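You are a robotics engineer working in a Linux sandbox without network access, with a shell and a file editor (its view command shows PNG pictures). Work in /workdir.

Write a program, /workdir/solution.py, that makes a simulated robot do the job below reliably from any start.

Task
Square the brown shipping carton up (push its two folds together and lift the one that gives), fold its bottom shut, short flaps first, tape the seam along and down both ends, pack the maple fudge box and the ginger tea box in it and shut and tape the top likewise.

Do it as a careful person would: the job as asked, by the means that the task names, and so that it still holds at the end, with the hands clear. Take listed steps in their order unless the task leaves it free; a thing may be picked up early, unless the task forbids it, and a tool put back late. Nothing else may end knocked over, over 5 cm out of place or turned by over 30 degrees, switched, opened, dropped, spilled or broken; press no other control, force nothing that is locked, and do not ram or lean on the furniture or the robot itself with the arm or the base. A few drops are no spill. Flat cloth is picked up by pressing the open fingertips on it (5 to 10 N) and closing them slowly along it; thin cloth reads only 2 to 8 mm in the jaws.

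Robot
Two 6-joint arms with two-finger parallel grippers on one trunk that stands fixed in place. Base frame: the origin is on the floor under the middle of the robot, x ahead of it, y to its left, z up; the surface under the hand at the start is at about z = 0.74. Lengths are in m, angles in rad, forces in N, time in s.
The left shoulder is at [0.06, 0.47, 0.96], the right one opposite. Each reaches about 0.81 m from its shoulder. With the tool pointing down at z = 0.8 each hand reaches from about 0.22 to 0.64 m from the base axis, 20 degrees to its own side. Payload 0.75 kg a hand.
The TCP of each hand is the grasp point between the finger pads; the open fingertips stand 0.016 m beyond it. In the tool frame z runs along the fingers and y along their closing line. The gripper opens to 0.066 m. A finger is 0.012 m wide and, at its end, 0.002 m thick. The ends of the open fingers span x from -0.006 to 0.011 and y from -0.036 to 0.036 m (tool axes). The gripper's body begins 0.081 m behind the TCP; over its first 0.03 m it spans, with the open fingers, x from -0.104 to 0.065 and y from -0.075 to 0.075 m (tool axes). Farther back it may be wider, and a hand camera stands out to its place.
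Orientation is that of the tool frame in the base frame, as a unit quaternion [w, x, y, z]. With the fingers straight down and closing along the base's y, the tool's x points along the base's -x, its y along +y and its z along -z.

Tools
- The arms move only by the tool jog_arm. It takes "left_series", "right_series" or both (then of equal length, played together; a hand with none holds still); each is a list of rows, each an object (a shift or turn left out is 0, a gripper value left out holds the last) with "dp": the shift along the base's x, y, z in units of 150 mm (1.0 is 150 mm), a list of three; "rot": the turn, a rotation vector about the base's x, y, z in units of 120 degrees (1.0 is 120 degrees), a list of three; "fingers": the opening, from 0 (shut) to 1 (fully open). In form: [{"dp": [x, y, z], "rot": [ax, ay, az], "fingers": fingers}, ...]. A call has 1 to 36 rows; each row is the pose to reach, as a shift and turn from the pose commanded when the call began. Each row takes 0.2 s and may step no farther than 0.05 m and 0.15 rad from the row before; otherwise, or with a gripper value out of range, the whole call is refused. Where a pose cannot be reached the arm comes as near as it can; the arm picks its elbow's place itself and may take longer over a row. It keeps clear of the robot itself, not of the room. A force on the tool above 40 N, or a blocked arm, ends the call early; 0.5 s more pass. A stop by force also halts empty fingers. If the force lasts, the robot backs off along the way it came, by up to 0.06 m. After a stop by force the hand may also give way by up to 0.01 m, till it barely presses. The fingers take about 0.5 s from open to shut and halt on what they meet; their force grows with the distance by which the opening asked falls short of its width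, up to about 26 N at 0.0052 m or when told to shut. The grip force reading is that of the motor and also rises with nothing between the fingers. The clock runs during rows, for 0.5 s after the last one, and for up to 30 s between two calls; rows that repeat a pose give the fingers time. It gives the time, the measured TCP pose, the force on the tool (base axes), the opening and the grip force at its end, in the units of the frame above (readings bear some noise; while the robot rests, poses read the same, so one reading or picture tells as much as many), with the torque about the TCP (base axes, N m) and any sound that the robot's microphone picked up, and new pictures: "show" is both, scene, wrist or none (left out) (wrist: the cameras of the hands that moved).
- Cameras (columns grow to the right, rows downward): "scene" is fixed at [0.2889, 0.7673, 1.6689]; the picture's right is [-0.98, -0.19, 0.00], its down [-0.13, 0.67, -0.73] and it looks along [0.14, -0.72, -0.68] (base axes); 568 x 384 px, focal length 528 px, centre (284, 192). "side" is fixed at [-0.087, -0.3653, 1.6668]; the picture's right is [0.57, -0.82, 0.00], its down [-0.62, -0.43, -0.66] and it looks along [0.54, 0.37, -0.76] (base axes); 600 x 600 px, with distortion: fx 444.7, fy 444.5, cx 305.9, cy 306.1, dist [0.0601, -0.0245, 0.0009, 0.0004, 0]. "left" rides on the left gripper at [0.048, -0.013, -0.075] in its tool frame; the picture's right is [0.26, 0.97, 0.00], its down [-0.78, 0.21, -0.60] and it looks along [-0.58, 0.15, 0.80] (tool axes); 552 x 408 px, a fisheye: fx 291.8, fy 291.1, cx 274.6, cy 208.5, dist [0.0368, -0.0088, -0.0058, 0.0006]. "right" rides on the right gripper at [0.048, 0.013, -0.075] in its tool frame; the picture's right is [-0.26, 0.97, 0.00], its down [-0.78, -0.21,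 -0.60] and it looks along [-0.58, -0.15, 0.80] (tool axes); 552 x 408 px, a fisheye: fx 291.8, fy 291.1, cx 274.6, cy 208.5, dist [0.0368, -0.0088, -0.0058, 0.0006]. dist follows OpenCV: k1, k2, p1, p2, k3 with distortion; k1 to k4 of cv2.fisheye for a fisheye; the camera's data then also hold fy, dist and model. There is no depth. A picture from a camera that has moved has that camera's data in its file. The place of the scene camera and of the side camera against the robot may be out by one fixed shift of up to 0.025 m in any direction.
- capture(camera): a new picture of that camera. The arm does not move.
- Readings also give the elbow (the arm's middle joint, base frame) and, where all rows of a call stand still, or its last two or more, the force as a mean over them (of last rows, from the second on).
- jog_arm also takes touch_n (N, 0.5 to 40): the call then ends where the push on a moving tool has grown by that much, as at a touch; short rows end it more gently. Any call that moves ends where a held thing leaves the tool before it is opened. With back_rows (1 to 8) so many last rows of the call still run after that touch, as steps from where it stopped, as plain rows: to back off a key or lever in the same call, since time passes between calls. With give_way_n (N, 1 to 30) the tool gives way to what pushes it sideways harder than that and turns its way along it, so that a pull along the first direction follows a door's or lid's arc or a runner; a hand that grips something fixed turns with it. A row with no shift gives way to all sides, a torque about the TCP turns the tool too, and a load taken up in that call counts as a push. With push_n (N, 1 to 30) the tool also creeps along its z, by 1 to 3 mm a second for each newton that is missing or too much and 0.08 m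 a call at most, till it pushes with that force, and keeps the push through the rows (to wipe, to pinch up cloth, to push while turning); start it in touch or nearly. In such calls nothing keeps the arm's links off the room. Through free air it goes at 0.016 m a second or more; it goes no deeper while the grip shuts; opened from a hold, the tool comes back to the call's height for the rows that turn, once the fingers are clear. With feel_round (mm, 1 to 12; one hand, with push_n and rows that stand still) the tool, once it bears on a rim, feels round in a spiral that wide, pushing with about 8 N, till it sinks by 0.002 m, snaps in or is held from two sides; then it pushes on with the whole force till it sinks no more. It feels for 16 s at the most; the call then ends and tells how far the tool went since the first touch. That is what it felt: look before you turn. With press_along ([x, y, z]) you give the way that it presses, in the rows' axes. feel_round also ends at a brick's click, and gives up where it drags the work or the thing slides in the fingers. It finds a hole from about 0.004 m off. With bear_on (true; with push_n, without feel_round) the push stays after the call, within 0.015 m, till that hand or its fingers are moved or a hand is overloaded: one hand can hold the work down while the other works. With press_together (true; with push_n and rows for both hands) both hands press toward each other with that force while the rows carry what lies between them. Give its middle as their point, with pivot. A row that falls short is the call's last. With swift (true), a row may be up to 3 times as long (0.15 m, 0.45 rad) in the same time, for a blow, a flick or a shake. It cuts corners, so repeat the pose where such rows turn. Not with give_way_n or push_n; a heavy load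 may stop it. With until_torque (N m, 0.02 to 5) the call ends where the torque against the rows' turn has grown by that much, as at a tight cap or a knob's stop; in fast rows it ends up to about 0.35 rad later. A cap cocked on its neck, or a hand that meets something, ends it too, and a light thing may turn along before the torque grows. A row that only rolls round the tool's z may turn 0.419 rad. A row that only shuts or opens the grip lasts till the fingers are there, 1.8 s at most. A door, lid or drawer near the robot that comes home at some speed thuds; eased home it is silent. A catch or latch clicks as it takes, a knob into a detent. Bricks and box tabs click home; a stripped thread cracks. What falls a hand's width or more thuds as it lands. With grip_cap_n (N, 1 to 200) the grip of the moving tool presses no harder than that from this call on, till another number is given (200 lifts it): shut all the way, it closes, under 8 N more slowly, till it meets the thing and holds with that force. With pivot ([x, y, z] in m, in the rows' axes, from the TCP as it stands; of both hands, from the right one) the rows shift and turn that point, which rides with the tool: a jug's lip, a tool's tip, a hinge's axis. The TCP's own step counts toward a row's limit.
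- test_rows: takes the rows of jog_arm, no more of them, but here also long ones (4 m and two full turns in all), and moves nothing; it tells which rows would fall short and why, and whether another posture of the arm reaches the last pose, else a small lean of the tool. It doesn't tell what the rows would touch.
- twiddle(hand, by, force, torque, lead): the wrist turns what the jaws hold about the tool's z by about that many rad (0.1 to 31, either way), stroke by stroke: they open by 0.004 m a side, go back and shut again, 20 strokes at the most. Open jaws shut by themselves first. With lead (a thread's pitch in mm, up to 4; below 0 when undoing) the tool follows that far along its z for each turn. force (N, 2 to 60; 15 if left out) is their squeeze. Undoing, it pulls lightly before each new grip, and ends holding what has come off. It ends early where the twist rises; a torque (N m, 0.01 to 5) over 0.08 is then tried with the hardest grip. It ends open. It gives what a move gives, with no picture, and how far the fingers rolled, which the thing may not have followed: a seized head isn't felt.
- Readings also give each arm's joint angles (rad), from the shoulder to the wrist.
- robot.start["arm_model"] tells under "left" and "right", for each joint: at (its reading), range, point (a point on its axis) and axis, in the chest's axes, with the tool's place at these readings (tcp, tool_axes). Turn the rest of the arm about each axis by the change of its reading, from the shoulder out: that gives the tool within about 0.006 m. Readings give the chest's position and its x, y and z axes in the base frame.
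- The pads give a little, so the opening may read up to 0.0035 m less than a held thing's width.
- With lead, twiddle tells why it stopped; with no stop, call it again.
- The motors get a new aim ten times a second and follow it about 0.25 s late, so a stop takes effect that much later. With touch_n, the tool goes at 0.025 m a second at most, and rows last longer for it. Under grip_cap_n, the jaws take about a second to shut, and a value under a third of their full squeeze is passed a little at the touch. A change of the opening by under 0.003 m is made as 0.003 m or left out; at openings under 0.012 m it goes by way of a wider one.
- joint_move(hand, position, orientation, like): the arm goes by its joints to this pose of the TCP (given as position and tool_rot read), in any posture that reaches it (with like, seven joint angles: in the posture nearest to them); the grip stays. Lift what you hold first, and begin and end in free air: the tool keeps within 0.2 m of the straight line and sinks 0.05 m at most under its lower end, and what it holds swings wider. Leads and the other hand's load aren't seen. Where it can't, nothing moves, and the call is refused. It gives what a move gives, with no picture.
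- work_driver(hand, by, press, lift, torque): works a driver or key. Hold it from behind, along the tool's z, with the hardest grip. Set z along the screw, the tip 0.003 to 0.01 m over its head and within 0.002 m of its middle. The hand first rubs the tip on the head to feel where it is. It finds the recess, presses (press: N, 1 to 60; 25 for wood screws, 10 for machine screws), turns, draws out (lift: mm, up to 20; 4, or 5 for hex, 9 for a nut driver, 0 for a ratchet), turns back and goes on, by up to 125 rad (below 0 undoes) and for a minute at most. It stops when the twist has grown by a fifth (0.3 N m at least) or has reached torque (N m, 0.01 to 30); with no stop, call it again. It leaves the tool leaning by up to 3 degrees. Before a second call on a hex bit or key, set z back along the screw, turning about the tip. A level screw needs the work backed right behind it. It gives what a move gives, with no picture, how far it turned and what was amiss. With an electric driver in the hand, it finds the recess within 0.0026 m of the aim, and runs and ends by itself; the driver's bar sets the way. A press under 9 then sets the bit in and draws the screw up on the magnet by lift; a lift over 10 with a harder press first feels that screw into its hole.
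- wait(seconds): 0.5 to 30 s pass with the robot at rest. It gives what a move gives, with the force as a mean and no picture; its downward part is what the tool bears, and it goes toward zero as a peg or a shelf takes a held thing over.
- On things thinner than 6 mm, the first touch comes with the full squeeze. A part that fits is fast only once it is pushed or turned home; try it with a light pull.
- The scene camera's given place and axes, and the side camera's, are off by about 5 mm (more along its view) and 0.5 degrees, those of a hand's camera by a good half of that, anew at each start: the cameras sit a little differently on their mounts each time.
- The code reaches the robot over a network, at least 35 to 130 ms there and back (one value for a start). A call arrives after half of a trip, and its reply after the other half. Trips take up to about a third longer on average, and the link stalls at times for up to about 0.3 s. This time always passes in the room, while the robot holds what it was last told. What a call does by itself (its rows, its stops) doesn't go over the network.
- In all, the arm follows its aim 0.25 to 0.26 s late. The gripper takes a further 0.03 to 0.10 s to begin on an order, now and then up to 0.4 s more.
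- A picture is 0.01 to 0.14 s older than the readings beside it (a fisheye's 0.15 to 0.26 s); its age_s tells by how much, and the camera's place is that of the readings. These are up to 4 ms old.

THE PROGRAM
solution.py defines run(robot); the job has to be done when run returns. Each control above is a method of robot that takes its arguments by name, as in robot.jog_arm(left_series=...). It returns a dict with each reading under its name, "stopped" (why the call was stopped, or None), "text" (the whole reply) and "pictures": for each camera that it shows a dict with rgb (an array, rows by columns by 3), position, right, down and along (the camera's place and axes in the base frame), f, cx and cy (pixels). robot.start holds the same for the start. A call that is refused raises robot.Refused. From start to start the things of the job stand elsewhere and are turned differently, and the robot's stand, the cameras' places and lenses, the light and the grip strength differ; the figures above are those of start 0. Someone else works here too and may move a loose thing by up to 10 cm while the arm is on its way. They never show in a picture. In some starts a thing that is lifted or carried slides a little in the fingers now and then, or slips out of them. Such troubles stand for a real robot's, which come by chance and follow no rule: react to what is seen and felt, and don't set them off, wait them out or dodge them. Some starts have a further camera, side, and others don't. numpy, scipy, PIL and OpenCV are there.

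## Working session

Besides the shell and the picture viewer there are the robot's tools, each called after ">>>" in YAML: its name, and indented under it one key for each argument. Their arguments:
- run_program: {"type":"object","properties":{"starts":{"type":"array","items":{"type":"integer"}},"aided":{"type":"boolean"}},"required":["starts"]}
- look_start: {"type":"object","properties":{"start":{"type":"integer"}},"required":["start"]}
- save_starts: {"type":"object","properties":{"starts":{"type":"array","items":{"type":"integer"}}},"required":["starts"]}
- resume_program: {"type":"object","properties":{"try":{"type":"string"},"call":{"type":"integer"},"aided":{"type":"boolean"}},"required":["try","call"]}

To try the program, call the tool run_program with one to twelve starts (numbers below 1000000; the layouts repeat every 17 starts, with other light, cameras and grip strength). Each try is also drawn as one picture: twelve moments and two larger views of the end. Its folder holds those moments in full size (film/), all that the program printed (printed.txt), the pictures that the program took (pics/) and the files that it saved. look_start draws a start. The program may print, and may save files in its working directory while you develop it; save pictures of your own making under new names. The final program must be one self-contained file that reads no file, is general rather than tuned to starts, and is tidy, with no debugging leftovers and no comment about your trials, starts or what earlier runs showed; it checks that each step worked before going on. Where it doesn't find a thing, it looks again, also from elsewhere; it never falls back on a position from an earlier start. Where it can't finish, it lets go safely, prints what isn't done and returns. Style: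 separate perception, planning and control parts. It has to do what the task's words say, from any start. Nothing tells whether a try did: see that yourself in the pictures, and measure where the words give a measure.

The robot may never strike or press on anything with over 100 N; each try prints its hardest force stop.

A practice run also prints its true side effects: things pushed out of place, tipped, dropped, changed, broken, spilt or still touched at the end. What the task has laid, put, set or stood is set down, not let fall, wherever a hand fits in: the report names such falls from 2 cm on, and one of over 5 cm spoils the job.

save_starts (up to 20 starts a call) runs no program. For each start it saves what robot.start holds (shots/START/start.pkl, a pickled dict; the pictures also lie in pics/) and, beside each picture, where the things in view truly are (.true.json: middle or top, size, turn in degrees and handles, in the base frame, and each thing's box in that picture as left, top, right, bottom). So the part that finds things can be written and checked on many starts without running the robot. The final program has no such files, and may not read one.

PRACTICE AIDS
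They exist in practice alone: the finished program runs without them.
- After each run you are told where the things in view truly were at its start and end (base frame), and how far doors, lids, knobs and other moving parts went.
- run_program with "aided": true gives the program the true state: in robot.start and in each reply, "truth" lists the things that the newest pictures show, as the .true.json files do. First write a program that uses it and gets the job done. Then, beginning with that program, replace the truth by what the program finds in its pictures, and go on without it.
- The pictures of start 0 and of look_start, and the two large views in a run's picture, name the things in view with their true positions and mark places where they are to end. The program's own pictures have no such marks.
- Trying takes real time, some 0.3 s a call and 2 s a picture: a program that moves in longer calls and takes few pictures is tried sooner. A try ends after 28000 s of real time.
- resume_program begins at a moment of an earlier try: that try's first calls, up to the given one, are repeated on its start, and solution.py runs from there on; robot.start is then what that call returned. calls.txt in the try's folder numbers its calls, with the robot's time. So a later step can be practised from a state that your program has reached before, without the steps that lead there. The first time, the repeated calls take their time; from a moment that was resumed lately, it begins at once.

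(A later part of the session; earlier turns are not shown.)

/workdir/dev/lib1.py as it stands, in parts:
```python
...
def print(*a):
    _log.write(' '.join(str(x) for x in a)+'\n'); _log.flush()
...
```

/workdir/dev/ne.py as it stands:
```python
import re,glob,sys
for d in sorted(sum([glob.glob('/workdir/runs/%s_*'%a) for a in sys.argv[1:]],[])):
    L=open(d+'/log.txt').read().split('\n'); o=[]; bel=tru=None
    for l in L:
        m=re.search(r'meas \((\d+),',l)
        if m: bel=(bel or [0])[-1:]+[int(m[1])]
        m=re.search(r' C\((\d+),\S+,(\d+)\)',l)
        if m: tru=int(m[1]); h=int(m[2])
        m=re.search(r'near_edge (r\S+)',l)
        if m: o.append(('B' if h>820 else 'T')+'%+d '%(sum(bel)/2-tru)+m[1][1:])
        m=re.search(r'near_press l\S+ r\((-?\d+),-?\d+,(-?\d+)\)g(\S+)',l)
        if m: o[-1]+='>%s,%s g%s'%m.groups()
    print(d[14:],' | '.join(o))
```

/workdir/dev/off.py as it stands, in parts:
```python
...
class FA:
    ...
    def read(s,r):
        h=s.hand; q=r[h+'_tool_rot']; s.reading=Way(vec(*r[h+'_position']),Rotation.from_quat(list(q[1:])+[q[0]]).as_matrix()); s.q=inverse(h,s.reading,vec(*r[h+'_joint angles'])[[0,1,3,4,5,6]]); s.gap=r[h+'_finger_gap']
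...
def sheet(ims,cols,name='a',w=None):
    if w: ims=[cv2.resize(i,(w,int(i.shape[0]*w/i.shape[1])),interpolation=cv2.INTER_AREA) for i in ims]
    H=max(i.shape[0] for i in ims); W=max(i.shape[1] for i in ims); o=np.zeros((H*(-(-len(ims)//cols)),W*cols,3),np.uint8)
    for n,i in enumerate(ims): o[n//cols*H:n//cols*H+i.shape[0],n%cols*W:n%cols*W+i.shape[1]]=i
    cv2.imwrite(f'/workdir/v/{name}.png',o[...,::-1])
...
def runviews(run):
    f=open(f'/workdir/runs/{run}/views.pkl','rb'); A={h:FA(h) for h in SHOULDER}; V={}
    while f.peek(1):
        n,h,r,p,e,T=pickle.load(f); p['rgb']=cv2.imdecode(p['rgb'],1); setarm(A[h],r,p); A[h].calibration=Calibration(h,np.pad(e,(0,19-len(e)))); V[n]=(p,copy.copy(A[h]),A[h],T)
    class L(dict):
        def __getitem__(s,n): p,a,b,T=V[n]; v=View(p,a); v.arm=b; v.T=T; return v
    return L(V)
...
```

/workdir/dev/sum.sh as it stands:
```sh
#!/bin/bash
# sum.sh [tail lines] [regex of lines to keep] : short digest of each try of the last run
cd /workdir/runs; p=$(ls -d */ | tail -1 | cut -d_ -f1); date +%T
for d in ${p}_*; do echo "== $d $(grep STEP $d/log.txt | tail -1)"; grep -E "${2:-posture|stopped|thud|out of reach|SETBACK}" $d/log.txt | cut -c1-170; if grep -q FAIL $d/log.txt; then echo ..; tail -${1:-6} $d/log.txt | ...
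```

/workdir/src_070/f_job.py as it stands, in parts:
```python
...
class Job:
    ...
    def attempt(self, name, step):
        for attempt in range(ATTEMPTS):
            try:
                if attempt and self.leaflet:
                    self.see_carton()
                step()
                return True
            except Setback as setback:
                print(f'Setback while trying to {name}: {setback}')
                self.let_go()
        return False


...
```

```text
truly, at the start (base frame, m): brown shipping carton middle [0.309, -0.077, 0.742], turned -67.0 degrees; maple fudge box middle [0.327, 0.27, 0.78], turned 8.0 degrees; brown shipping carton inside top [0.268, -0.094, 0.818], turned -67.0 degrees; ginger tea box middle [0.343, 0.154, 0.779], turned 8.0 degrees; brown shipping carton back wall middle [0.367, -0.215, 0.751], turned to 178.0 degrees (shut 90.0, open 0.0); brown shipping carton left wall middle [0.295, -0.045, 0.748], turned to 2.0 degrees (shut 90.0, open 0.0); brown shipping carton back bottom flap middle [0.286, -0.25, 0.751], turned to 0.0 degrees (shut 90.0, open 0.0); brown shipping carton front bottom flap middle [0.227, -0.112, 0.742], turned to 0.0 degrees (shut 90.0, open 0.0); brown shipping carton left bottom flap middle [0.217, -0.078, 0.748], turned to 0.0 degrees (shut 90.0, open 0.0); brown shipping carton back top flap middle [0.449, -0.18, 0.751], turned to 0.0 degrees (shut 90.0, open 0.0); brown shipping carton front top flap middle [0.39, -0.042, 0.742], turned to 0.0 degrees (shut 90.0, open 0.0); brown shipping carton left top flap middle [0.373, -0.011, 0.748], turned to 0.0 degrees (shut 90.0, open 0.0); treat tray middle [0.336, 0.208, 0.745], turned 8.0 degrees; carton leaflet middle [0.681, -0.116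, 0.873], turned -100.0 degrees; red tape gun middle [0.337, -0.449, 0.769], turned -1.0 degrees
truly, at the end (base frame, m): brown shipping carton middle [0.418, -0.152, 0.792], turned 174.0 degrees; maple fudge box middle [0.422, -0.034, 0.783], turned -1.0 degrees; brown shipping carton inside top [0.425, -0.076, 0.748], turned 174.0 degrees; ginger tea box middle [0.418, -0.1, 0.782], turned -7.0 degrees; red tape gun middle [0.331, -0.447, 0.769], turned -1.0 degrees; treat tray middle [0.352, 0.212, 0.745], turned 10.0 degrees; brown shipping carton back top flap middle [0.424, -0.037, 0.843], turned to 90.3 degrees (shut 90.0, open 0.0); brown shipping carton back wall middle [0.428, 0.001, 0.792], turned to 92.0 degrees (shut 90.0, open 0.0); brown shipping carton right top flap middle [0.349, -0.067, 0.839], turned to 90.0 degrees (shut 90.0, open 0.0); brown shipping carton right wall middle [0.311, -0.065, 0.792], turned to 88.0 degrees (shut 90.0, open 0.0); brown shipping carton front top flap middle [0.421, -0.114, 0.843], turned to 90.2 degrees (shut 90.0, open 0.0); brown shipping carton back bottom flap middle [0.424, -0.037, 0.742], turned to 90.0 degrees (shut 90.0, open 0.0); brown shipping carton left top flap middle [0.496, -0.084, 0.839], turned to 90.0 degrees (shut 90.0, open 0.0)
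truly, parts that move: brown shipping carton back wall turns from 90 (shut) to 0 (open) degrees: 178 at the start, 45 to 178 on the way, 92 at the end; brown shipping carton left wall turns from 90 (shut) to 0 (open) degrees: 2 at the start, 2 to 135 on the way, 88 at the end; brown shipping carton back bottom flap turns from 90 (shut) to 0 (open) degrees: 0 at the start, -5.4 to 90.3 on the way, 90 at the end; brown shipping carton front bottom flap turns from 90 (shut) to 0 (open) degrees: 0 at the start, -0.1 to 90.3 on the way, 90 at the end; brown shipping carton left bottom flap turns from 90 (shut) to 0 (open) degrees: 0 at the start, 0 to 103.1 on the way, 89.7 at the end; brown shipping carton back top flap turns from 90 (shut) to 0 (open) degrees: 0 at the start, -1.4 to 90.3 on the way, 90.3 at the end; brown shipping carton front top flap turns from 90 (shut) to 0 (open) degrees: 0 at the start, -0.1 to 90.3 on the way, 90.2 at the end; brown shipping carton left top flap turns from 90 (shut) to 0 (open) degrees: 0 at the start, 0 to 91.1 on the way, 90 at the end

start 24: the program ran to its end; ended at 1119 s after 609 calls; force stops 0; side effects: none; picture: runs/070_start24/film.png
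truly, at the start (base frame, m): brown shipping carton middle [0.427, -0.189, 0.742], turned -78.0 degrees; maple fudge box middle [0.53, 0.206, 0.78], turned -15.0 degrees; brown shipping carton inside top [0.383, -0.198, 0.818], turned -78.0 degrees; ginger tea box middle [0.5, 0.092, 0.779], turned -15.0 degrees; brown shipping carton front bottom flap middle [0.34, -0.207, 0.742], turned to 0.0 degrees (shut 90.0, open 0.0); brown shipping carton left bottom flap middle [0.336, -0.171, 0.748], turned to 0.0 degrees (shut 90.0, open 0.0); brown shipping carton back bottom flap middle [0.37, -0.353, 0.751], turned to 0.0 degrees (shut 90.0, open 0.0); brown shipping carton left wall middle [0.42, -0.154, 0.748], turned to 2.0 degrees (shut 90.0, open 0.0); brown shipping carton back wall middle [0.457, -0.335, 0.751], turned to 178.0 degrees (shut 90.0, open 0.0); brown shipping carton right bottom flap middle [0.381, -0.387, 0.744], turned to -0.0 degrees (shut 90.0, open 0.0); brown shipping carton right wall middle [0.464, -0.37, 0.744], turned to 2.0 degrees (shut 90.0, open 0.0); brown shipping carton left top flap middle [0.503, -0.137, 0.748], turned to 0.0 degrees (shut 90.0, open 0.0); brown shipping carton front top flap middle [0.514, -0.171, 0.742], turned to 0.0 degrees (shut 90.0, open 0.0); brown shipping carton back top flap middle [0.544, -0.317, 0.751], turned to 0.0 degrees (shut 90.0, open 0.0); brown shipping carton right top flap middle [0.547, -0.353, 0.744], turned to -0.0 degrees (shut 90.0, open 0.0)
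truly, at the end (base frame, m): brown shipping carton middle [0.42, -0.205, 0.792], turned 172.0 degrees; maple fudge box middle [0.431, -0.095, 0.783], turned -7.0 degrees; brown shipping carton inside top [0.431, -0.129, 0.748], turned 172.0 degrees; ginger tea box middle [0.423, -0.159, 0.782], turned -7.0 degrees; red tape gun middle [0.484, -0.599, 0.769], turned -4.0 degrees; treat tray middle [0.516, 0.16, 0.745], turned -14.0 degrees; brown shipping carton back top flap middle [0.43, -0.09, 0.843], turned to 90.3 degrees (shut 90.0, open 0.0); brown shipping carton back wall middle [0.435, -0.052, 0.792], turned to 92.5 degrees (shut 90.0, open 0.0); brown shipping carton right top flap middle [0.355, -0.117, 0.839], turned to 90.0 degrees (shut 90.0, open 0.0); brown shipping carton left top flap middle [0.5, -0.141, 0.839], turned to 90.0 degrees (shut 90.0, open 0.0); brown shipping carton front top flap middle [0.425, -0.168, 0.843], turned to 90.2 degrees (shut 90.0, open 0.0); brown shipping carton right wall middle [0.317, -0.114, 0.792], turned to 87.5 degrees (shut 90.0, open 0.0); brown shipping carton back bottom flap middle [0.43, -0.09, 0.742], turned to 90.0 degrees (shut 90.0, open 0.0); brown shipping carton left wall middle [0.538, -0.144, 0.792], turned to 87.5 degrees (shut 90.0, open 0.0)
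truly, parts that move: brown shipping carton front bottom flap turns from 90 (shut) to 0 (open) degrees: 0 at the start, 0 to 90.3 on the way, 90 at the end; brown shipping carton left bottom flap turns from 90 (shut) to 0 (open) degrees: 0 at the start, 0 to 101.6 on the way, 89.7 at the end; brown shipping carton back bottom flap turns from 90 (shut) to 0 (open) degrees: 0 at the start, -1.7 to 90.3 on the way, 90 at the end; brown shipping carton left wall turns from 90 (shut) to 0 (open) degrees: 2 at the start, 2 to 135 on the way, 87.5 at the end; brown shipping carton back wall turns from 90 (shut) to 0 (open) degrees: 178 at the start, 45 to 178 on the way, 92.5 at the end; brown shipping carton right bottom flap turns from 90 (shut) to 0 (open) degrees: -0 at the start, -0 to 103.7 on the way, 89.7 at the end; brown shipping carton right wall turns from 90 (shut) to 0 (open) degrees: 2 at the start, 2 to 135 on the way, 87.5 at the end; brown shipping carton left top flap turns from 90 (shut) to 0 (open) degrees: 0 at the start, 0 to 92.3 on the way, 90 at the end

start 25: the program ran to its end; ended at 944 s after 531 calls; force stops 1, the hardest at 40 N; side effects: none; picture: runs/070_start25/film.png
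truly, at the start (base frame, m): brown shipping carton middle [0.409, -0.134, 0.742], turned -66.0 degrees; maple fudge box middle [0.636, 0.154, 0.78], turned -109.0 degrees; brown shipping carton inside top [0.369, -0.153, 0.818], turned -66.0 degrees; ginger tea box middle [0.525, 0.192, 0.779], turned -109.0 degrees; brown shipping carton left bottom flap middle [0.317, -0.137, 0.748], turned to 0.0 degrees (shut 90.0, open 0.0); brown shipping carton front bottom flap middle [0.328, -0.171, 0.742], turned to 0.0 degrees (shut 90.0, open 0.0); brown shipping carton left wall middle [0.395, -0.102, 0.748], turned to 2.0 degrees (shut 90.0, open 0.0); brown shipping carton left top flap middle [0.472, -0.067, 0.748], turned to 0.0 degrees (shut 90.0, open 0.0); brown shipping carton back bottom flap middle [0.391, -0.307, 0.751], turned to 0.0 degrees (shut 90.0, open 0.0); brown shipping carton front top flap middle [0.49, -0.097, 0.742], turned to 0.0 degrees (shut 90.0, open 0.0); brown shipping carton back wall middle [0.471, -0.27, 0.751], turned to 178.0 degrees (shut 90.0, open 0.0)
truly, at the end (base frame, m): brown shipping carton middle [0.428, -0.151, 0.792], turned 174.0 degrees; maple fudge box middle [0.437, -0.037, 0.783], turned -5.0 degrees; brown shipping carton inside top [0.436, -0.075, 0.748], turned 174.0 degrees; ginger tea box middle [0.429, -0.104, 0.782], turned -7.0 degrees; red tape gun middle [0.415, -0.523, 0.769], turned 0.0 degrees; treat tray middle [0.579, 0.19, 0.745], turned -107.0 degrees; brown shipping carton back top flap middle [0.434, -0.036, 0.843], turned to 90.3 degrees (shut 90.0, open 0.0); brown shipping carton back wall middle [0.438, 0.002, 0.792], turned to 92.2 degrees (shut 90.0, open 0.0); brown shipping carton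 left top flap middle [0.506, -0.084, 0.839], turned to 90.0 degrees (shut 90.0, open 0.0); brown shipping carton right top flap middle [0.36, -0.066, 0.839], turned to 90.0 degrees (shut 90.0, open 0.0); brown shipping carton front top flap middle [0.432, -0.113, 0.843], turned to 90.2 degrees (shut 90.0, open 0.0); brown shipping carton back bottom flap middle [0.434, -0.036, 0.742], turned to 90.0 degrees (shut 90.0, open 0.0); brown shipping carton left wall middle [0.544, -0.086, 0.792], turned to 87.8 degrees (shut 90.0, open 0.0); brown shipping carton right wall middle [0.322, -0.063, 0.792], turned to 87.8 degrees (shut 90.0, open 0.0); brown shipping carton left bottom flap middle [0.506, -0.084, 0.745], turned to 89.7 degrees (shut 90.0, open 0.0)
truly, parts that move: brown shipping carton left bottom flap turns from 90 (shut) to 0 (open) degrees: 0 at the start, 0 to 100.9 on the way, 89.7 at the end; brown shipping carton front bottom flap turns from 90 (shut) to 0 (open) degrees: 0 at the start, 0 to 90.3 on the way, 90 at the end; brown shipping carton left wall turns from 90 (shut) to 0 (open) degrees: 2 at the start, 2 to 135 on the way, 87.8 at the end; brown shipping carton left top flap turns from 90 (shut) to 0 (open) degrees: 0 at the start, 0 to 93.3 on the way, 90 at the end; brown shipping carton back bottom flap turns from 90 (shut) to 0 (open) degrees: 0 at the start, -5.1 to 90.3 on the way, 90 at the end; brown shipping carton front top flap turns from 90 (shut) to 0 (open) degrees: 0 at the start, -1.3 to 90.3 on the way, 90.2 at the end; brown shipping carton back wall turns from 90 (shut) to 0 (open) degrees: 178 at the start, 45 to 178 on the way, 92.2 at the end; brown shipping carton back top flap turns from 90 (shut) to 0 (open) degrees: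 0 at the start, -10.3 to 90.3 on the way, 90.3 at the end

start 26: the program ran to its end; ended at 940 s after 518 calls; force stops 0; side effects: none; picture: runs/070_start26/film.png
truly, at the start (base frame, m): brown shipping carton middle [0.344, -0.11, 0.742], turned -79.0 degrees; maple fudge box middle [0.436, 0.23, 0.78], turned -80.0 degrees; brown shipping carton inside top [0.301, -0.119, 0.818], turned -79.0 degrees; ginger tea box middle [0.32, 0.21, 0.779], turned -80.0 degrees; treat tray middle [0.374, 0.22, 0.745], turned -80.0 degrees; brown shipping carton left wall middle [0.337, -0.076, 0.748], turned to 2.0 degrees (shut 90.0, open 0.0); brown shipping carton left top flap middle [0.421, -0.059, 0.748], turned to 0.0 degrees (shut 90.0, open 0.0); brown shipping carton left bottom flap middle [0.254, -0.092, 0.748], turned to 0.0 degrees (shut 90.0, open 0.0); brown shipping carton front bottom flap middle [0.257, -0.128, 0.742], turned to 0.0 degrees (shut 90.0, open 0.0); brown shipping carton back wall middle [0.374, -0.257, 0.751], turned to 178.0 degrees (shut 90.0, open 0.0); brown shipping carton back bottom flap middle [0.287, -0.275, 0.751], turned to 0.0 degrees (shut 90.0, open 0.0); brown shipping carton front top flap middle [0.431, -0.093, 0.742], turned to 0.0 degrees (shut 90.0, open 0.0); brown shipping carton back top flap middle [0.461, -0.24, 0.751], turned to 0.0 degrees (shut 90.0, open 0.0); brown shipping carton right top flap middle [0.464, -0.275, 0.744], turned to -0.0 degrees (shut 90.0, open 0.0); red tape gun middle [0.409, -0.439, 0.769], turned -7.0 degrees
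truly, at the end (base frame, m): brown shipping carton middle [0.437, -0.15, 0.792], turned 176.0 degrees; maple fudge box middle [0.438, -0.039, 0.783], turned -2.0 degrees; brown shipping carton inside top [0.442, -0.073, 0.748], turned 176.0 degrees; ginger tea box middle [0.434, -0.105, 0.782], turned -6.0 degrees; red tape gun middle [0.399, -0.438, 0.769], turned -7.0 degrees; treat tray middle [0.384, 0.222, 0.745], turned -79.0 degrees; brown shipping carton back top flap middle [0.439, -0.034, 0.843], turned to 90.3 degrees (shut 90.0, open 0.0); brown shipping carton back wall middle [0.441, 0.004, 0.792], turned to 92.1 degrees (shut 90.0, open 0.0); brown shipping carton right top flap middle [0.366, -0.067, 0.839], turned to 90.0 degrees (shut 90.0, open 0.0); brown shipping carton front top flap middle [0.439, -0.111, 0.843], turned to 90.2 degrees (shut 90.0, open 0.0); brown shipping carton right wall middle [0.327, -0.066, 0.792], turned to 87.9 degrees (shut 90.0, open 0.0); brown shipping carton left top flap middle [0.512, -0.079, 0.839], turned to 90.0 degrees (shut 90.0, open 0.0); brown shipping carton back bottom flap middle [0.439, -0.034, 0.742], turned to 90.0 degrees (shut 90.0, open 0.0)
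truly, parts that move: brown shipping carton left wall turns from 90 (shut) to 0 (open) degrees: 2 at the start, 2 to 134.2 on the way, 87.9 at the end; brown shipping carton left top flap turns from 90 (shut) to 0 (open) degrees: 0 at the start, 0 to 92.9 on the way, 90 at the end; brown shipping carton left bottom flap turns from 90 (shut) to 0 (open) degrees: 0 at the start, 0 to 100.7 on the way, 89.7 at the end; brown shipping carton front bottom flap turns from 90 (shut) to 0 (open) degrees: 0 at the start, -0.9 to 90.3 on the way, 90 at the end; brown shipping carton back wall turns from 90 (shut) to 0 (open) degrees: 178 at the start, 45.8 to 178 on the way, 92.1 at the end; brown shipping carton back bottom flap turns from 90 (shut) to 0 (open) degrees: 0 at the start, -5.7 to 90.3 on the way, 90 at the end; brown shipping carton front top flap turns from 90 (shut) to 0 (open) degrees: 0 at the start, -0.2 to 90.3 on the way, 90.2 at the end; brown shipping carton back top flap turns from 90 (shut) to 0 (open) degrees: 0 at the start, -10.1 to 90.3 on the way, 90.3 at the end

start 27: the program ran to its end; ended at 973 s after 549 calls; force stops 0; side effects: none; picture: runs/070_start27/film.png
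truly, at the start (base frame, m): brown shipping carton middle [0.43, -0.226, 0.742], turned -114.0 degrees; maple fudge box middle [0.549, 0.086, 0.78], turned -76.0 degrees; brown shipping carton inside top [0.389, -0.209, 0.818], turned -114.0 degrees; ginger tea box middle [0.435, 0.058, 0.779], turned -76.0 degrees; brown shipping carton back wall middle [0.37, -0.364, 0.751], turned to 178.0 degrees (shut 90.0, open 0.0); brown shipping carton back top flap middle [0.452, -0.399, 0.751], turned to 0.0 degrees (shut 90.0, open 0.0); brown shipping carton right wall middle [0.356, -0.396, 0.744], turned to 2.0 degrees (shut 90.0, open 0.0); brown shipping carton front top flap middle [0.511, -0.262, 0.742], turned to 0.0 degrees (shut 90.0, open 0.0); brown shipping carton left wall middle [0.444, -0.194, 0.748], turned to 2.0 degrees (shut 90.0, open 0.0); brown shipping carton right top flap middle [0.434, -0.43, 0.744], turned to -0.0 degrees (shut 90.0, open 0.0); brown shipping carton left top flap middle [0.522, -0.228, 0.748], turned to 0.0 degrees (shut 90.0, open 0.0); brown shipping carton back bottom flap middle [0.289, -0.328, 0.751], turned to 0.0 degrees (shut 90.0, open 0.0); brown shipping carton front bottom flap middle [0.349, -0.191, 0.742], turned to 0.0 degrees (shut 90.0, open 0.0); brown shipping carton right bottom flap middle [0.278, -0.362, 0.744], turned to -0.0 degrees (shut 90.0, open 0.0); brown shipping carton left bottom flap middle [0.366, -0.16, 0.748], turned to 0.0 degrees (shut 90.0, open 0.0); red tape gun middle [0.434, -0.577, 0.769], turned 4.0 degrees
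truly, at the end (base frame, m): brown shipping carton middle [0.424, -0.257, 0.792], turned 175.0 degrees; maple fudge box middle [0.43, -0.148, 0.783], turned -4.0 degrees; brown shipping carton inside top [0.431, -0.18, 0.748], turned 175.0 degrees; ginger tea box middle [0.424, -0.212, 0.782], turned -6.0 degrees; red tape gun middle [0.435, -0.568, 0.769], turned 6.0 degrees; treat tray middle [0.5, 0.089, 0.745], turned -75.0 degrees; brown shipping carton back top flap middle [0.43, -0.141, 0.843], turned to 90.3 degrees (shut 90.0, open 0.0); brown shipping carton back wall middle [0.434, -0.103, 0.792], turned to 91.9 degrees (shut 90.0, open 0.0); brown shipping carton right top flap middle [0.356, -0.172, 0.839], turned to 90.0 degrees (shut 90.0, open 0.0); brown shipping carton left top flap middle [0.502, -0.188, 0.839], turned to 90.0 degrees (shut 90.0, open 0.0); brown shipping carton right wall middle [0.317, -0.169, 0.792], turned to 88.1 degrees (shut 90.0, open 0.0); brown shipping carton front top flap middle [0.427, -0.219, 0.843], turned to 90.2 degrees (shut 90.0, open 0.0); brown shipping carton back bottom flap middle [0.43, -0.141, 0.742], turned to 90.0 degrees (shut 90.0, open 0.0); brown shipping carton left wall middle [0.54, -0.191, 0.792], turned to 88.1 degrees (shut 90.0, open 0.0)
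truly, parts that move: brown shipping carton back wall turns from 90 (shut) to 0 (open) degrees: 178 at the start, 45 to 178 on the way, 91.9 at the end; brown shipping carton back top flap turns from 90 (shut) to 0 (open) degrees: 0 at the start, -1.1 to 90.3 on the way, 90.3 at the end; brown shipping carton right wall turns from 90 (shut) to 0 (open) degrees: 2 at the start, 2 to 135 on the way, 88.1 at the end; brown shipping carton front top flap turns from 90 (shut) to 0 (open) degrees: 0 at the start, -3.9 to 90.3 on the way, 90.2 at the end; brown shipping carton left wall turns from 90 (shut) to 0 (open) degrees: 2 at the start, 2 to 135 on the way, 88.1 at the end; brown shipping carton right top flap turns from 90 (shut) to 0 (open) degrees: -0 at the start, -0 to 102.9 on the way, 90 at the end; brown shipping carton left top flap turns from 90 (shut) to 0 (open) degrees: 0 at the start, 0 to 90.2 on the way, 90 at the end; brown shipping carton back bottom flap turns from 90 (shut) to 0 (open) degrees: 0 at the start, -6.1 to 90.3 on the way, 90 at the end

start 30: the program ran to its end; ended at 1224 s after 589 calls; force stops 0; side effects: parcel gun on the floor; parcel tray was pushed out of place; picture: runs/070_start30/film.png
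truly, at the start (base frame, m): brown shipping carton middle [0.425, -0.12, 0.742], turned -59.0 degrees; maple fudge box middle [0.535, 0.144, 0.78], turned -147.0 degrees; brown shipping carton inside top [0.387, -0.143, 0.818], turned -59.0 degrees; ginger tea box middle [0.471, 0.242, 0.779], turned -147.0 degrees; brown shipping carton left bottom flap middle [0.334, -0.134, 0.748], turned to 0.0 degrees (shut 90.0, open 0.0); brown shipping carton front bottom flap middle [0.349, -0.166, 0.742], turned to 0.0 degrees (shut 90.0, open 0.0); brown shipping carton left wall middle [0.407, -0.09, 0.748], turned to 2.0 degrees (shut 90.0, open 0.0); treat tray middle [0.501, 0.196, 0.745], turned -147.0 degrees; brown shipping carton back bottom flap middle [0.426, -0.295, 0.751], turned to 0.0 degrees (shut 90.0, open 0.0); brown shipping carton left top flap middle [0.48, -0.046, 0.748], turned to 0.0 degrees (shut 90.0, open 0.0); brown shipping carton back wall middle [0.502, -0.249, 0.751], turned to 178.0 degrees (shut 90.0, open 0.0); brown shipping carton right bottom flap middle [0.447, -0.323, 0.744], turned to -0.0 degrees (shut 90.0, open 0.0); brown shipping carton front top flap middle [0.501, -0.075, 0.742], turned to 0.0 degrees (shut 90.0, open 0.0); brown shipping carton right wall middle [0.52, -0.279, 0.744], turned to 2.0 degrees (shut 90.0, open 0.0); brown shipping carton back top flap middle [0.578, -0.203, 0.751], turned to 0.0 degrees (shut 90.0, open 0.0)
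truly, at the end (base frame, m): brown shipping carton middle [0.419, -0.148, 0.866], turned -5.0 degrees; maple fudge box middle [0.496, 0.337, 0.78], turned -148.0 degrees; brown shipping carton inside top [0.425, -0.071, 0.911], turned -5.0 degrees; ginger tea box middle [0.433, 0.436, 0.779], turned -147.0 degrees; brown shipping carton back bottom flap middle [0.433, -0.033, 0.917], turned to 90.3 degrees (shut 90.0, open 0.0); brown shipping carton back wall middle [0.436, 0.005, 0.866], turned to 92.0 degrees (shut 90.0, open 0.0); brown shipping carton left bottom flap middle [0.354, -0.067, 0.913], turned to 90.0 degrees (shut 90.0, open 0.0); brown shipping carton front bottom flap middle [0.422, -0.11, 0.917], turned to 90.2 degrees (shut 90.0, open 0.0); brown shipping carton left wall middle [0.316, -0.062, 0.866], turned to 88.0 degrees (shut 90.0, open 0.0); brown shipping carton right bottom flap middle [0.501, -0.076, 0.913], turned to 90.0 degrees (shut 90.0, open 0.0); brown shipping carton back top flap middle [0.436, 0.005, 0.778], turned to 0.0 degrees (shut 90.0, open 0.0); brown shipping carton front top flap middle [0.419, -0.147, 0.778], turned to 1.7 degrees (shut 90.0, open 0.0); brown shipping carton right wall middle [0.539, -0.081, 0.866], turned to 88.0 degrees (shut 90.0, open 0.0)
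truly, parts that move: brown shipping carton left bottom flap turns from 90 (shut) to 0 (open) degrees: 0 at the start, 0 to 101.4 on the way, 90 at the end; brown shipping carton front bottom flap turns from 90 (shut) to 0 (open) degrees: 0 at the start, 0 to 90.3 on the way, 90.2 at the end; brown shipping carton left wall turns from 90 (shut) to 0 (open) degrees: 2 at the start, 2 to 135 on the way, 88 at the end; brown shipping carton back bottom flap turns from 90 (shut) to 0 (open) degrees: 0 at the start, -4.8 to 90.3 on the way, 90.3 at the end; brown shipping carton left top flap turns from 90 (shut) to 0 (open) degrees: 0 at the start, 0 to 0 on the way, 0 at the end; brown shipping carton back wall turns from 90 (shut) to 0 (open) degrees: 178 at the start, 45 to 178 on the way, 92 at the end; brown shipping carton right bottom flap turns from 90 (shut) to 0 (open) degrees: -0 at the start, -0 to 100.3 on the way, 90 at the end; brown shipping carton front top flap turns from 90 (shut) to 0 (open) degrees: 0 at the start, 0 to 5.4 on the way, 1.7 at the end
```

```bash
cd /workdir; dev/sum.sh 0 "thud|SETBACK|out of reach| F[lr][0-9]" | sed 's/Setback while trying to //; s/ b(90,90,90,90)//; s/STEP 13 put the tape gun back//' | cut -c1-130; python3 dev/ne.py 070
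```

```text
04:03:09
== 070_start17 STEP 6 tape the bottom call 200 t 325 cpu 31
    ! 246 heard: thud | stopped in row 20 (right hand): the held thing left the tool; the commanded pose is now the measured one
SETBACK 246 tape the bottom: a move ended early (stopped in row 20 (right hand): the held thing left the tool; the commanded pose 
SETBACK 275 tape the bottom: the tape gun is not seen as it should be
SETBACK 301 tape the bottom: the tape gun is not seen as it should be
SETBACK 327 tape the bottom: the tape gun is not seen as it should be
SETBACK 353 tape the bottom: the tape gun is not seen as it should be
..
== 070_start18  call 589 t 1062 cpu 60
== 070_start19  call 536 t 949 cpu 59
== 070_start20  call 530 t 980 cpu 58
== 070_start21  call 509 t 930 cpu 56
== 070_start22  call 545 t 1008 cpu 59
== 070_start23  call 509 t 938 cpu 56
== 070_start24  call 606 t 1116 cpu 65
SETBACK 490 tape the top: the tape tore off too soon
== 070_start25  call 528 t 941 cpu 56
SETBACK 500 put the tray back: a move ended early (stopped in row 4 (left hand): the force on the tool passed its limit at 40 N (t
== 070_start26  call 514 t 933 cpu 57
== 070_start27  call 546 t 970 cpu 59
== 070_start30 STEP 7 turn the carton over call 279 t 480 cpu 40
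    ! 261 heard: thud | stopped in row 18 (right hand): the held thing left the tool; the commanded pose is now the measured one
SETBACK 261 tape the bottom: a move ended early (stopped in row 18 (right hand): the held thing left the tool; the commanded pose 
SETBACK 345 turn the carton over: the tape gun's handle is not in the fingers
    ! 487 heard: thud, thud
SETBACK 508 turn the carton over: the tape gun is not seen as it should be
SETBACK 534 turn the carton over: the tape gun is not seen as it should be
SETBACK 560 turn the carton over: the tape gun is not seen as it should be
SETBACK 586 turn the carton over: the tape gun is not seen as it should be
..
070_start17 
070_start18 B+0 (4,-1,1)g21.7>3,-2 g25.1 | T+5 (3,2,2)g21.7>-1,-2 g25.4
070_start19 B-5 (5,0,0)g21.7>4,-2 g26.2 | T-1 (4,0,2)g21.7>2,0 g26.6
070_start20 B-7 (4,0,1)g21.6>0,-2 g25.0 | T-3 (3,-1,0)g21.6>-2,-4 g25.4
070_start21 B-3 (4,0,1)g21.7>4,-1 g26.7 | T+1 (2,0,-1)g21.7>1,-2 g26.7
070_start22 B-2 (5,0,0)g21.6>1,-2 g24.9 | T+0 (3,1,2)g21.6>-2,0 g25.2
070_start23 B-3 (5,0,0)g21.7>4,-1 g26.4 | T+1 (4,1,1)g21.7>1,-1 g26.5
070_start24 B+4 (5,0,1)g22.1>4,-1 g27.0 | T+5 (5,0,-3)g22.4>4,-5 g27.3 | T+4 (5,1,-1)g22.1>3,-1 g27.3
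070_start25 B+1 (4,0,1)g21.8>1,0 g25.2 | T+6 (3,0,0)g21.8>-2,-1 g25.7
070_start26 B-3 (3,-1,2)g21.7>0,0 g25.5 | T+0 (2,1,2)g21.7>-1,-3 g25.9
070_start27 B-5 (4,-1,0)g21.8>1,-2 g25.9 | T-2 (3,1,-1)g21.8>0,-3 g25.9
070_start30 B+1 (4,-2,-1)g21.6>2,-2 g25.7
```

```bash
cd /workdir; f() { sed 's/Setback while trying to //; s/ b(90,90,90,90)//' | grep -vE "meas|cover|brown" | cut -c1-135; }; grep -A22 -B4 "! 246" runs/070_start17/log.txt | f; echo; sed -n '/ tear r/,/SETBACK 508/p' runs/070_start30/log.txt | f; ls runs/070_start17/pics | grep scene; ls runs/070_start30/pics | grep scene
```

```text
    238 slide r(1,-1,0)g21.6 C(429,-66,866) az-4 w88 t(0,0,2,1) 
    239 lift r(0,2,1)g21.6  slip(-7,-1,3)(0,0,0)0.0
    240 hang r(-1,2,1)g21.6  slip(-5,-2,3)(0,0,0)0.0
    243 bring r(-3,2,6)g21.6  slip(-5,-2,3)(6,0,3)-0.0
    246 behind r(0,0,0)g0.0 C(429,-66,866) az-4 w88 b(90,90,89,90) t(0,0,2,0) 
  see  275 red 0.16 (890,-134) -114.7 s0.28 ['over', ('(867,-87,789)', -145.0, 90)]
SETBACK 275 tape the bottom: the tape gun is not seen as it should be
  see  301 red 0.16 (880,-125) -121.1 s0.23 ['over', ('(867,-87,789)', -145.0, 90)]
SETBACK 301 tape the bottom: the tape gun is not seen as it should be
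  see  327 red 0.16 (884,-130) -118.1 s0.25 ['over', ('(867,-87,789)', -145.0, 90)]
SETBACK 327 tape the bottom: the tape gun is not seen as it should be
  see  353 red 0.16 (879,-126) -121.3 s0.23 ['over', ('(867,-87,789)', -145.0, 90)]
SETBACK 353 tape the bottom: the tape gun is not seen as it should be
FAIL
END t 682

    260 tear r(0,-4,-5)g21.6  slip(9,-5,4)(8,1,5)-0.1
    261 leave r(0,0,0)g0.0  
   tail 279 -1 1.0
   tail 279 1 1.0
STEP 7 turn the carton over call 279 t 480 cpu 40
  see  298 red 0.16 (569,-319) -149.8 s0.37 ['over', ('(566,-314,789)', -160.0, 90)]
  see  316 red 0.16 (553,-307) -160.4 s0.51 ['over', ('(566,-314,789)', -160.0, 90)]
  posture right (17,61,46,-180,-70,-3) margin -0.09 reach 0.578
   approach 321 (0,0) -0.1 (14)
  see  340 red 0.16 (553,-309) -159.5 s0.51 ['over', ('(566,-314,789)', -160.0, 90)]
    345 grasp r(-1,1,1)g41.3  
SETBACK 345 turn the carton over: the tape gun's handle is not in the fingers
  see  373 red 0.16 (552,-315) -162.9 s0.50 ['over', ('(565,-321,789)', -164.0, 90)]
  posture right (16,60,49,-180,-68,-1) margin -0.09 reach 0.573
   approach 377 (0,1) -1.2 (13)
  see  396 red 0.16 (551,-314) -163.6 s0.51 ['over', ('(564,-321,789)', -163.0, 90)]
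    399 grasp r(2,3,-1)g35.5  
    401 slide r(3,-1,0)g35.3  
    402 leave r(1,1,-1)g52.3  
  see  422 red 0.16 (432,-439) 73.1 s0.40 ['over', ('(407,-453,789)', 75.0, 90)]
  see  440 red 0.25 (417,-416) 75.1 s0.38 ['edge', ('(407,-453,789)', 75.0, 90)]
    444 push r(1,1,-2)g40.1  
    445 leave r(-2,2,-2)g40.1  
  see  465 red 0.16 (355,-416) 85.9 s0.45 ['over', ('(338,-439,789)', 85.0, 90)]
  see  483 red 0.25 (341,-396) 86.5 s0.43 ['edge', ('(338,-439,789)', 85.0, 90)]
    ! 487 heard: thud, thud
    487 push r(0,1,-4)g40.1  
    488 leave r(0,-1,-3)g40.1  
  see  508 red 0.21 (144,-302) 129.7 s0.32 [('(338,-439,789)', 85.0, 90)]
SETBACK 508 turn the carton over: the tape gun is not seen as it should be
000_scene.json
000_scene.png
286_scene.json
286_scene.png
316_scene.json
316_scene.png
343_scene.json
343_scene.png
370_scene.json
370_scene.png
397_scene.json
397_scene.png
000_scene.json
000_scene.png
304_scene.json
304_scene.png
393_scene.json
393_scene.png
563_scene.json
563_scene.png
589_scene.json
589_scene.png
615_scene.json
615_scene.png
641_scene.json
641_scene.png
```

```bash
cd /workdir/dev; cat > g1.py <<'EOF'
exec(open('off.py').read())
V=runviews('070_start30'); W=runviews('070_start17'); ims=[cv2.imread('/workdir/runs/070_start17/pics/286_scene.png')[...,::-1],cv2.imread('/workdir/runs/070_start30/pics/304_scene.png')[...,::-1]]
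print([k for k in V if 279<k<490],[k for k in W if 246<k<276])
for c in (316,321,407,449): 
    c=min(V,key=lambda k:abs(k-c)); ims.append(np.uint8(V[c].rgb))
sheet(ims,3,w=520)
EOF
python3 g1.py
```

```text
[283, 286, 289, 292, 295, 298, 301, 304, 307, 310, 313, 316, 321, 325, 328, 331, 334, 337, 340, 354, 355, 358, 361, 364, 367, 370, 373, 377, 381, 384, 387, 390, 393, 396, 407, 410, 413, 416, 419, 422, 425, 428, 431, 434, 437, 440, 450, 453, 456, 459, 462, 465, 468, 471, 474, 477, 480, 483] [256, 257, 260, 263, 266, 269, 272, 275]
```

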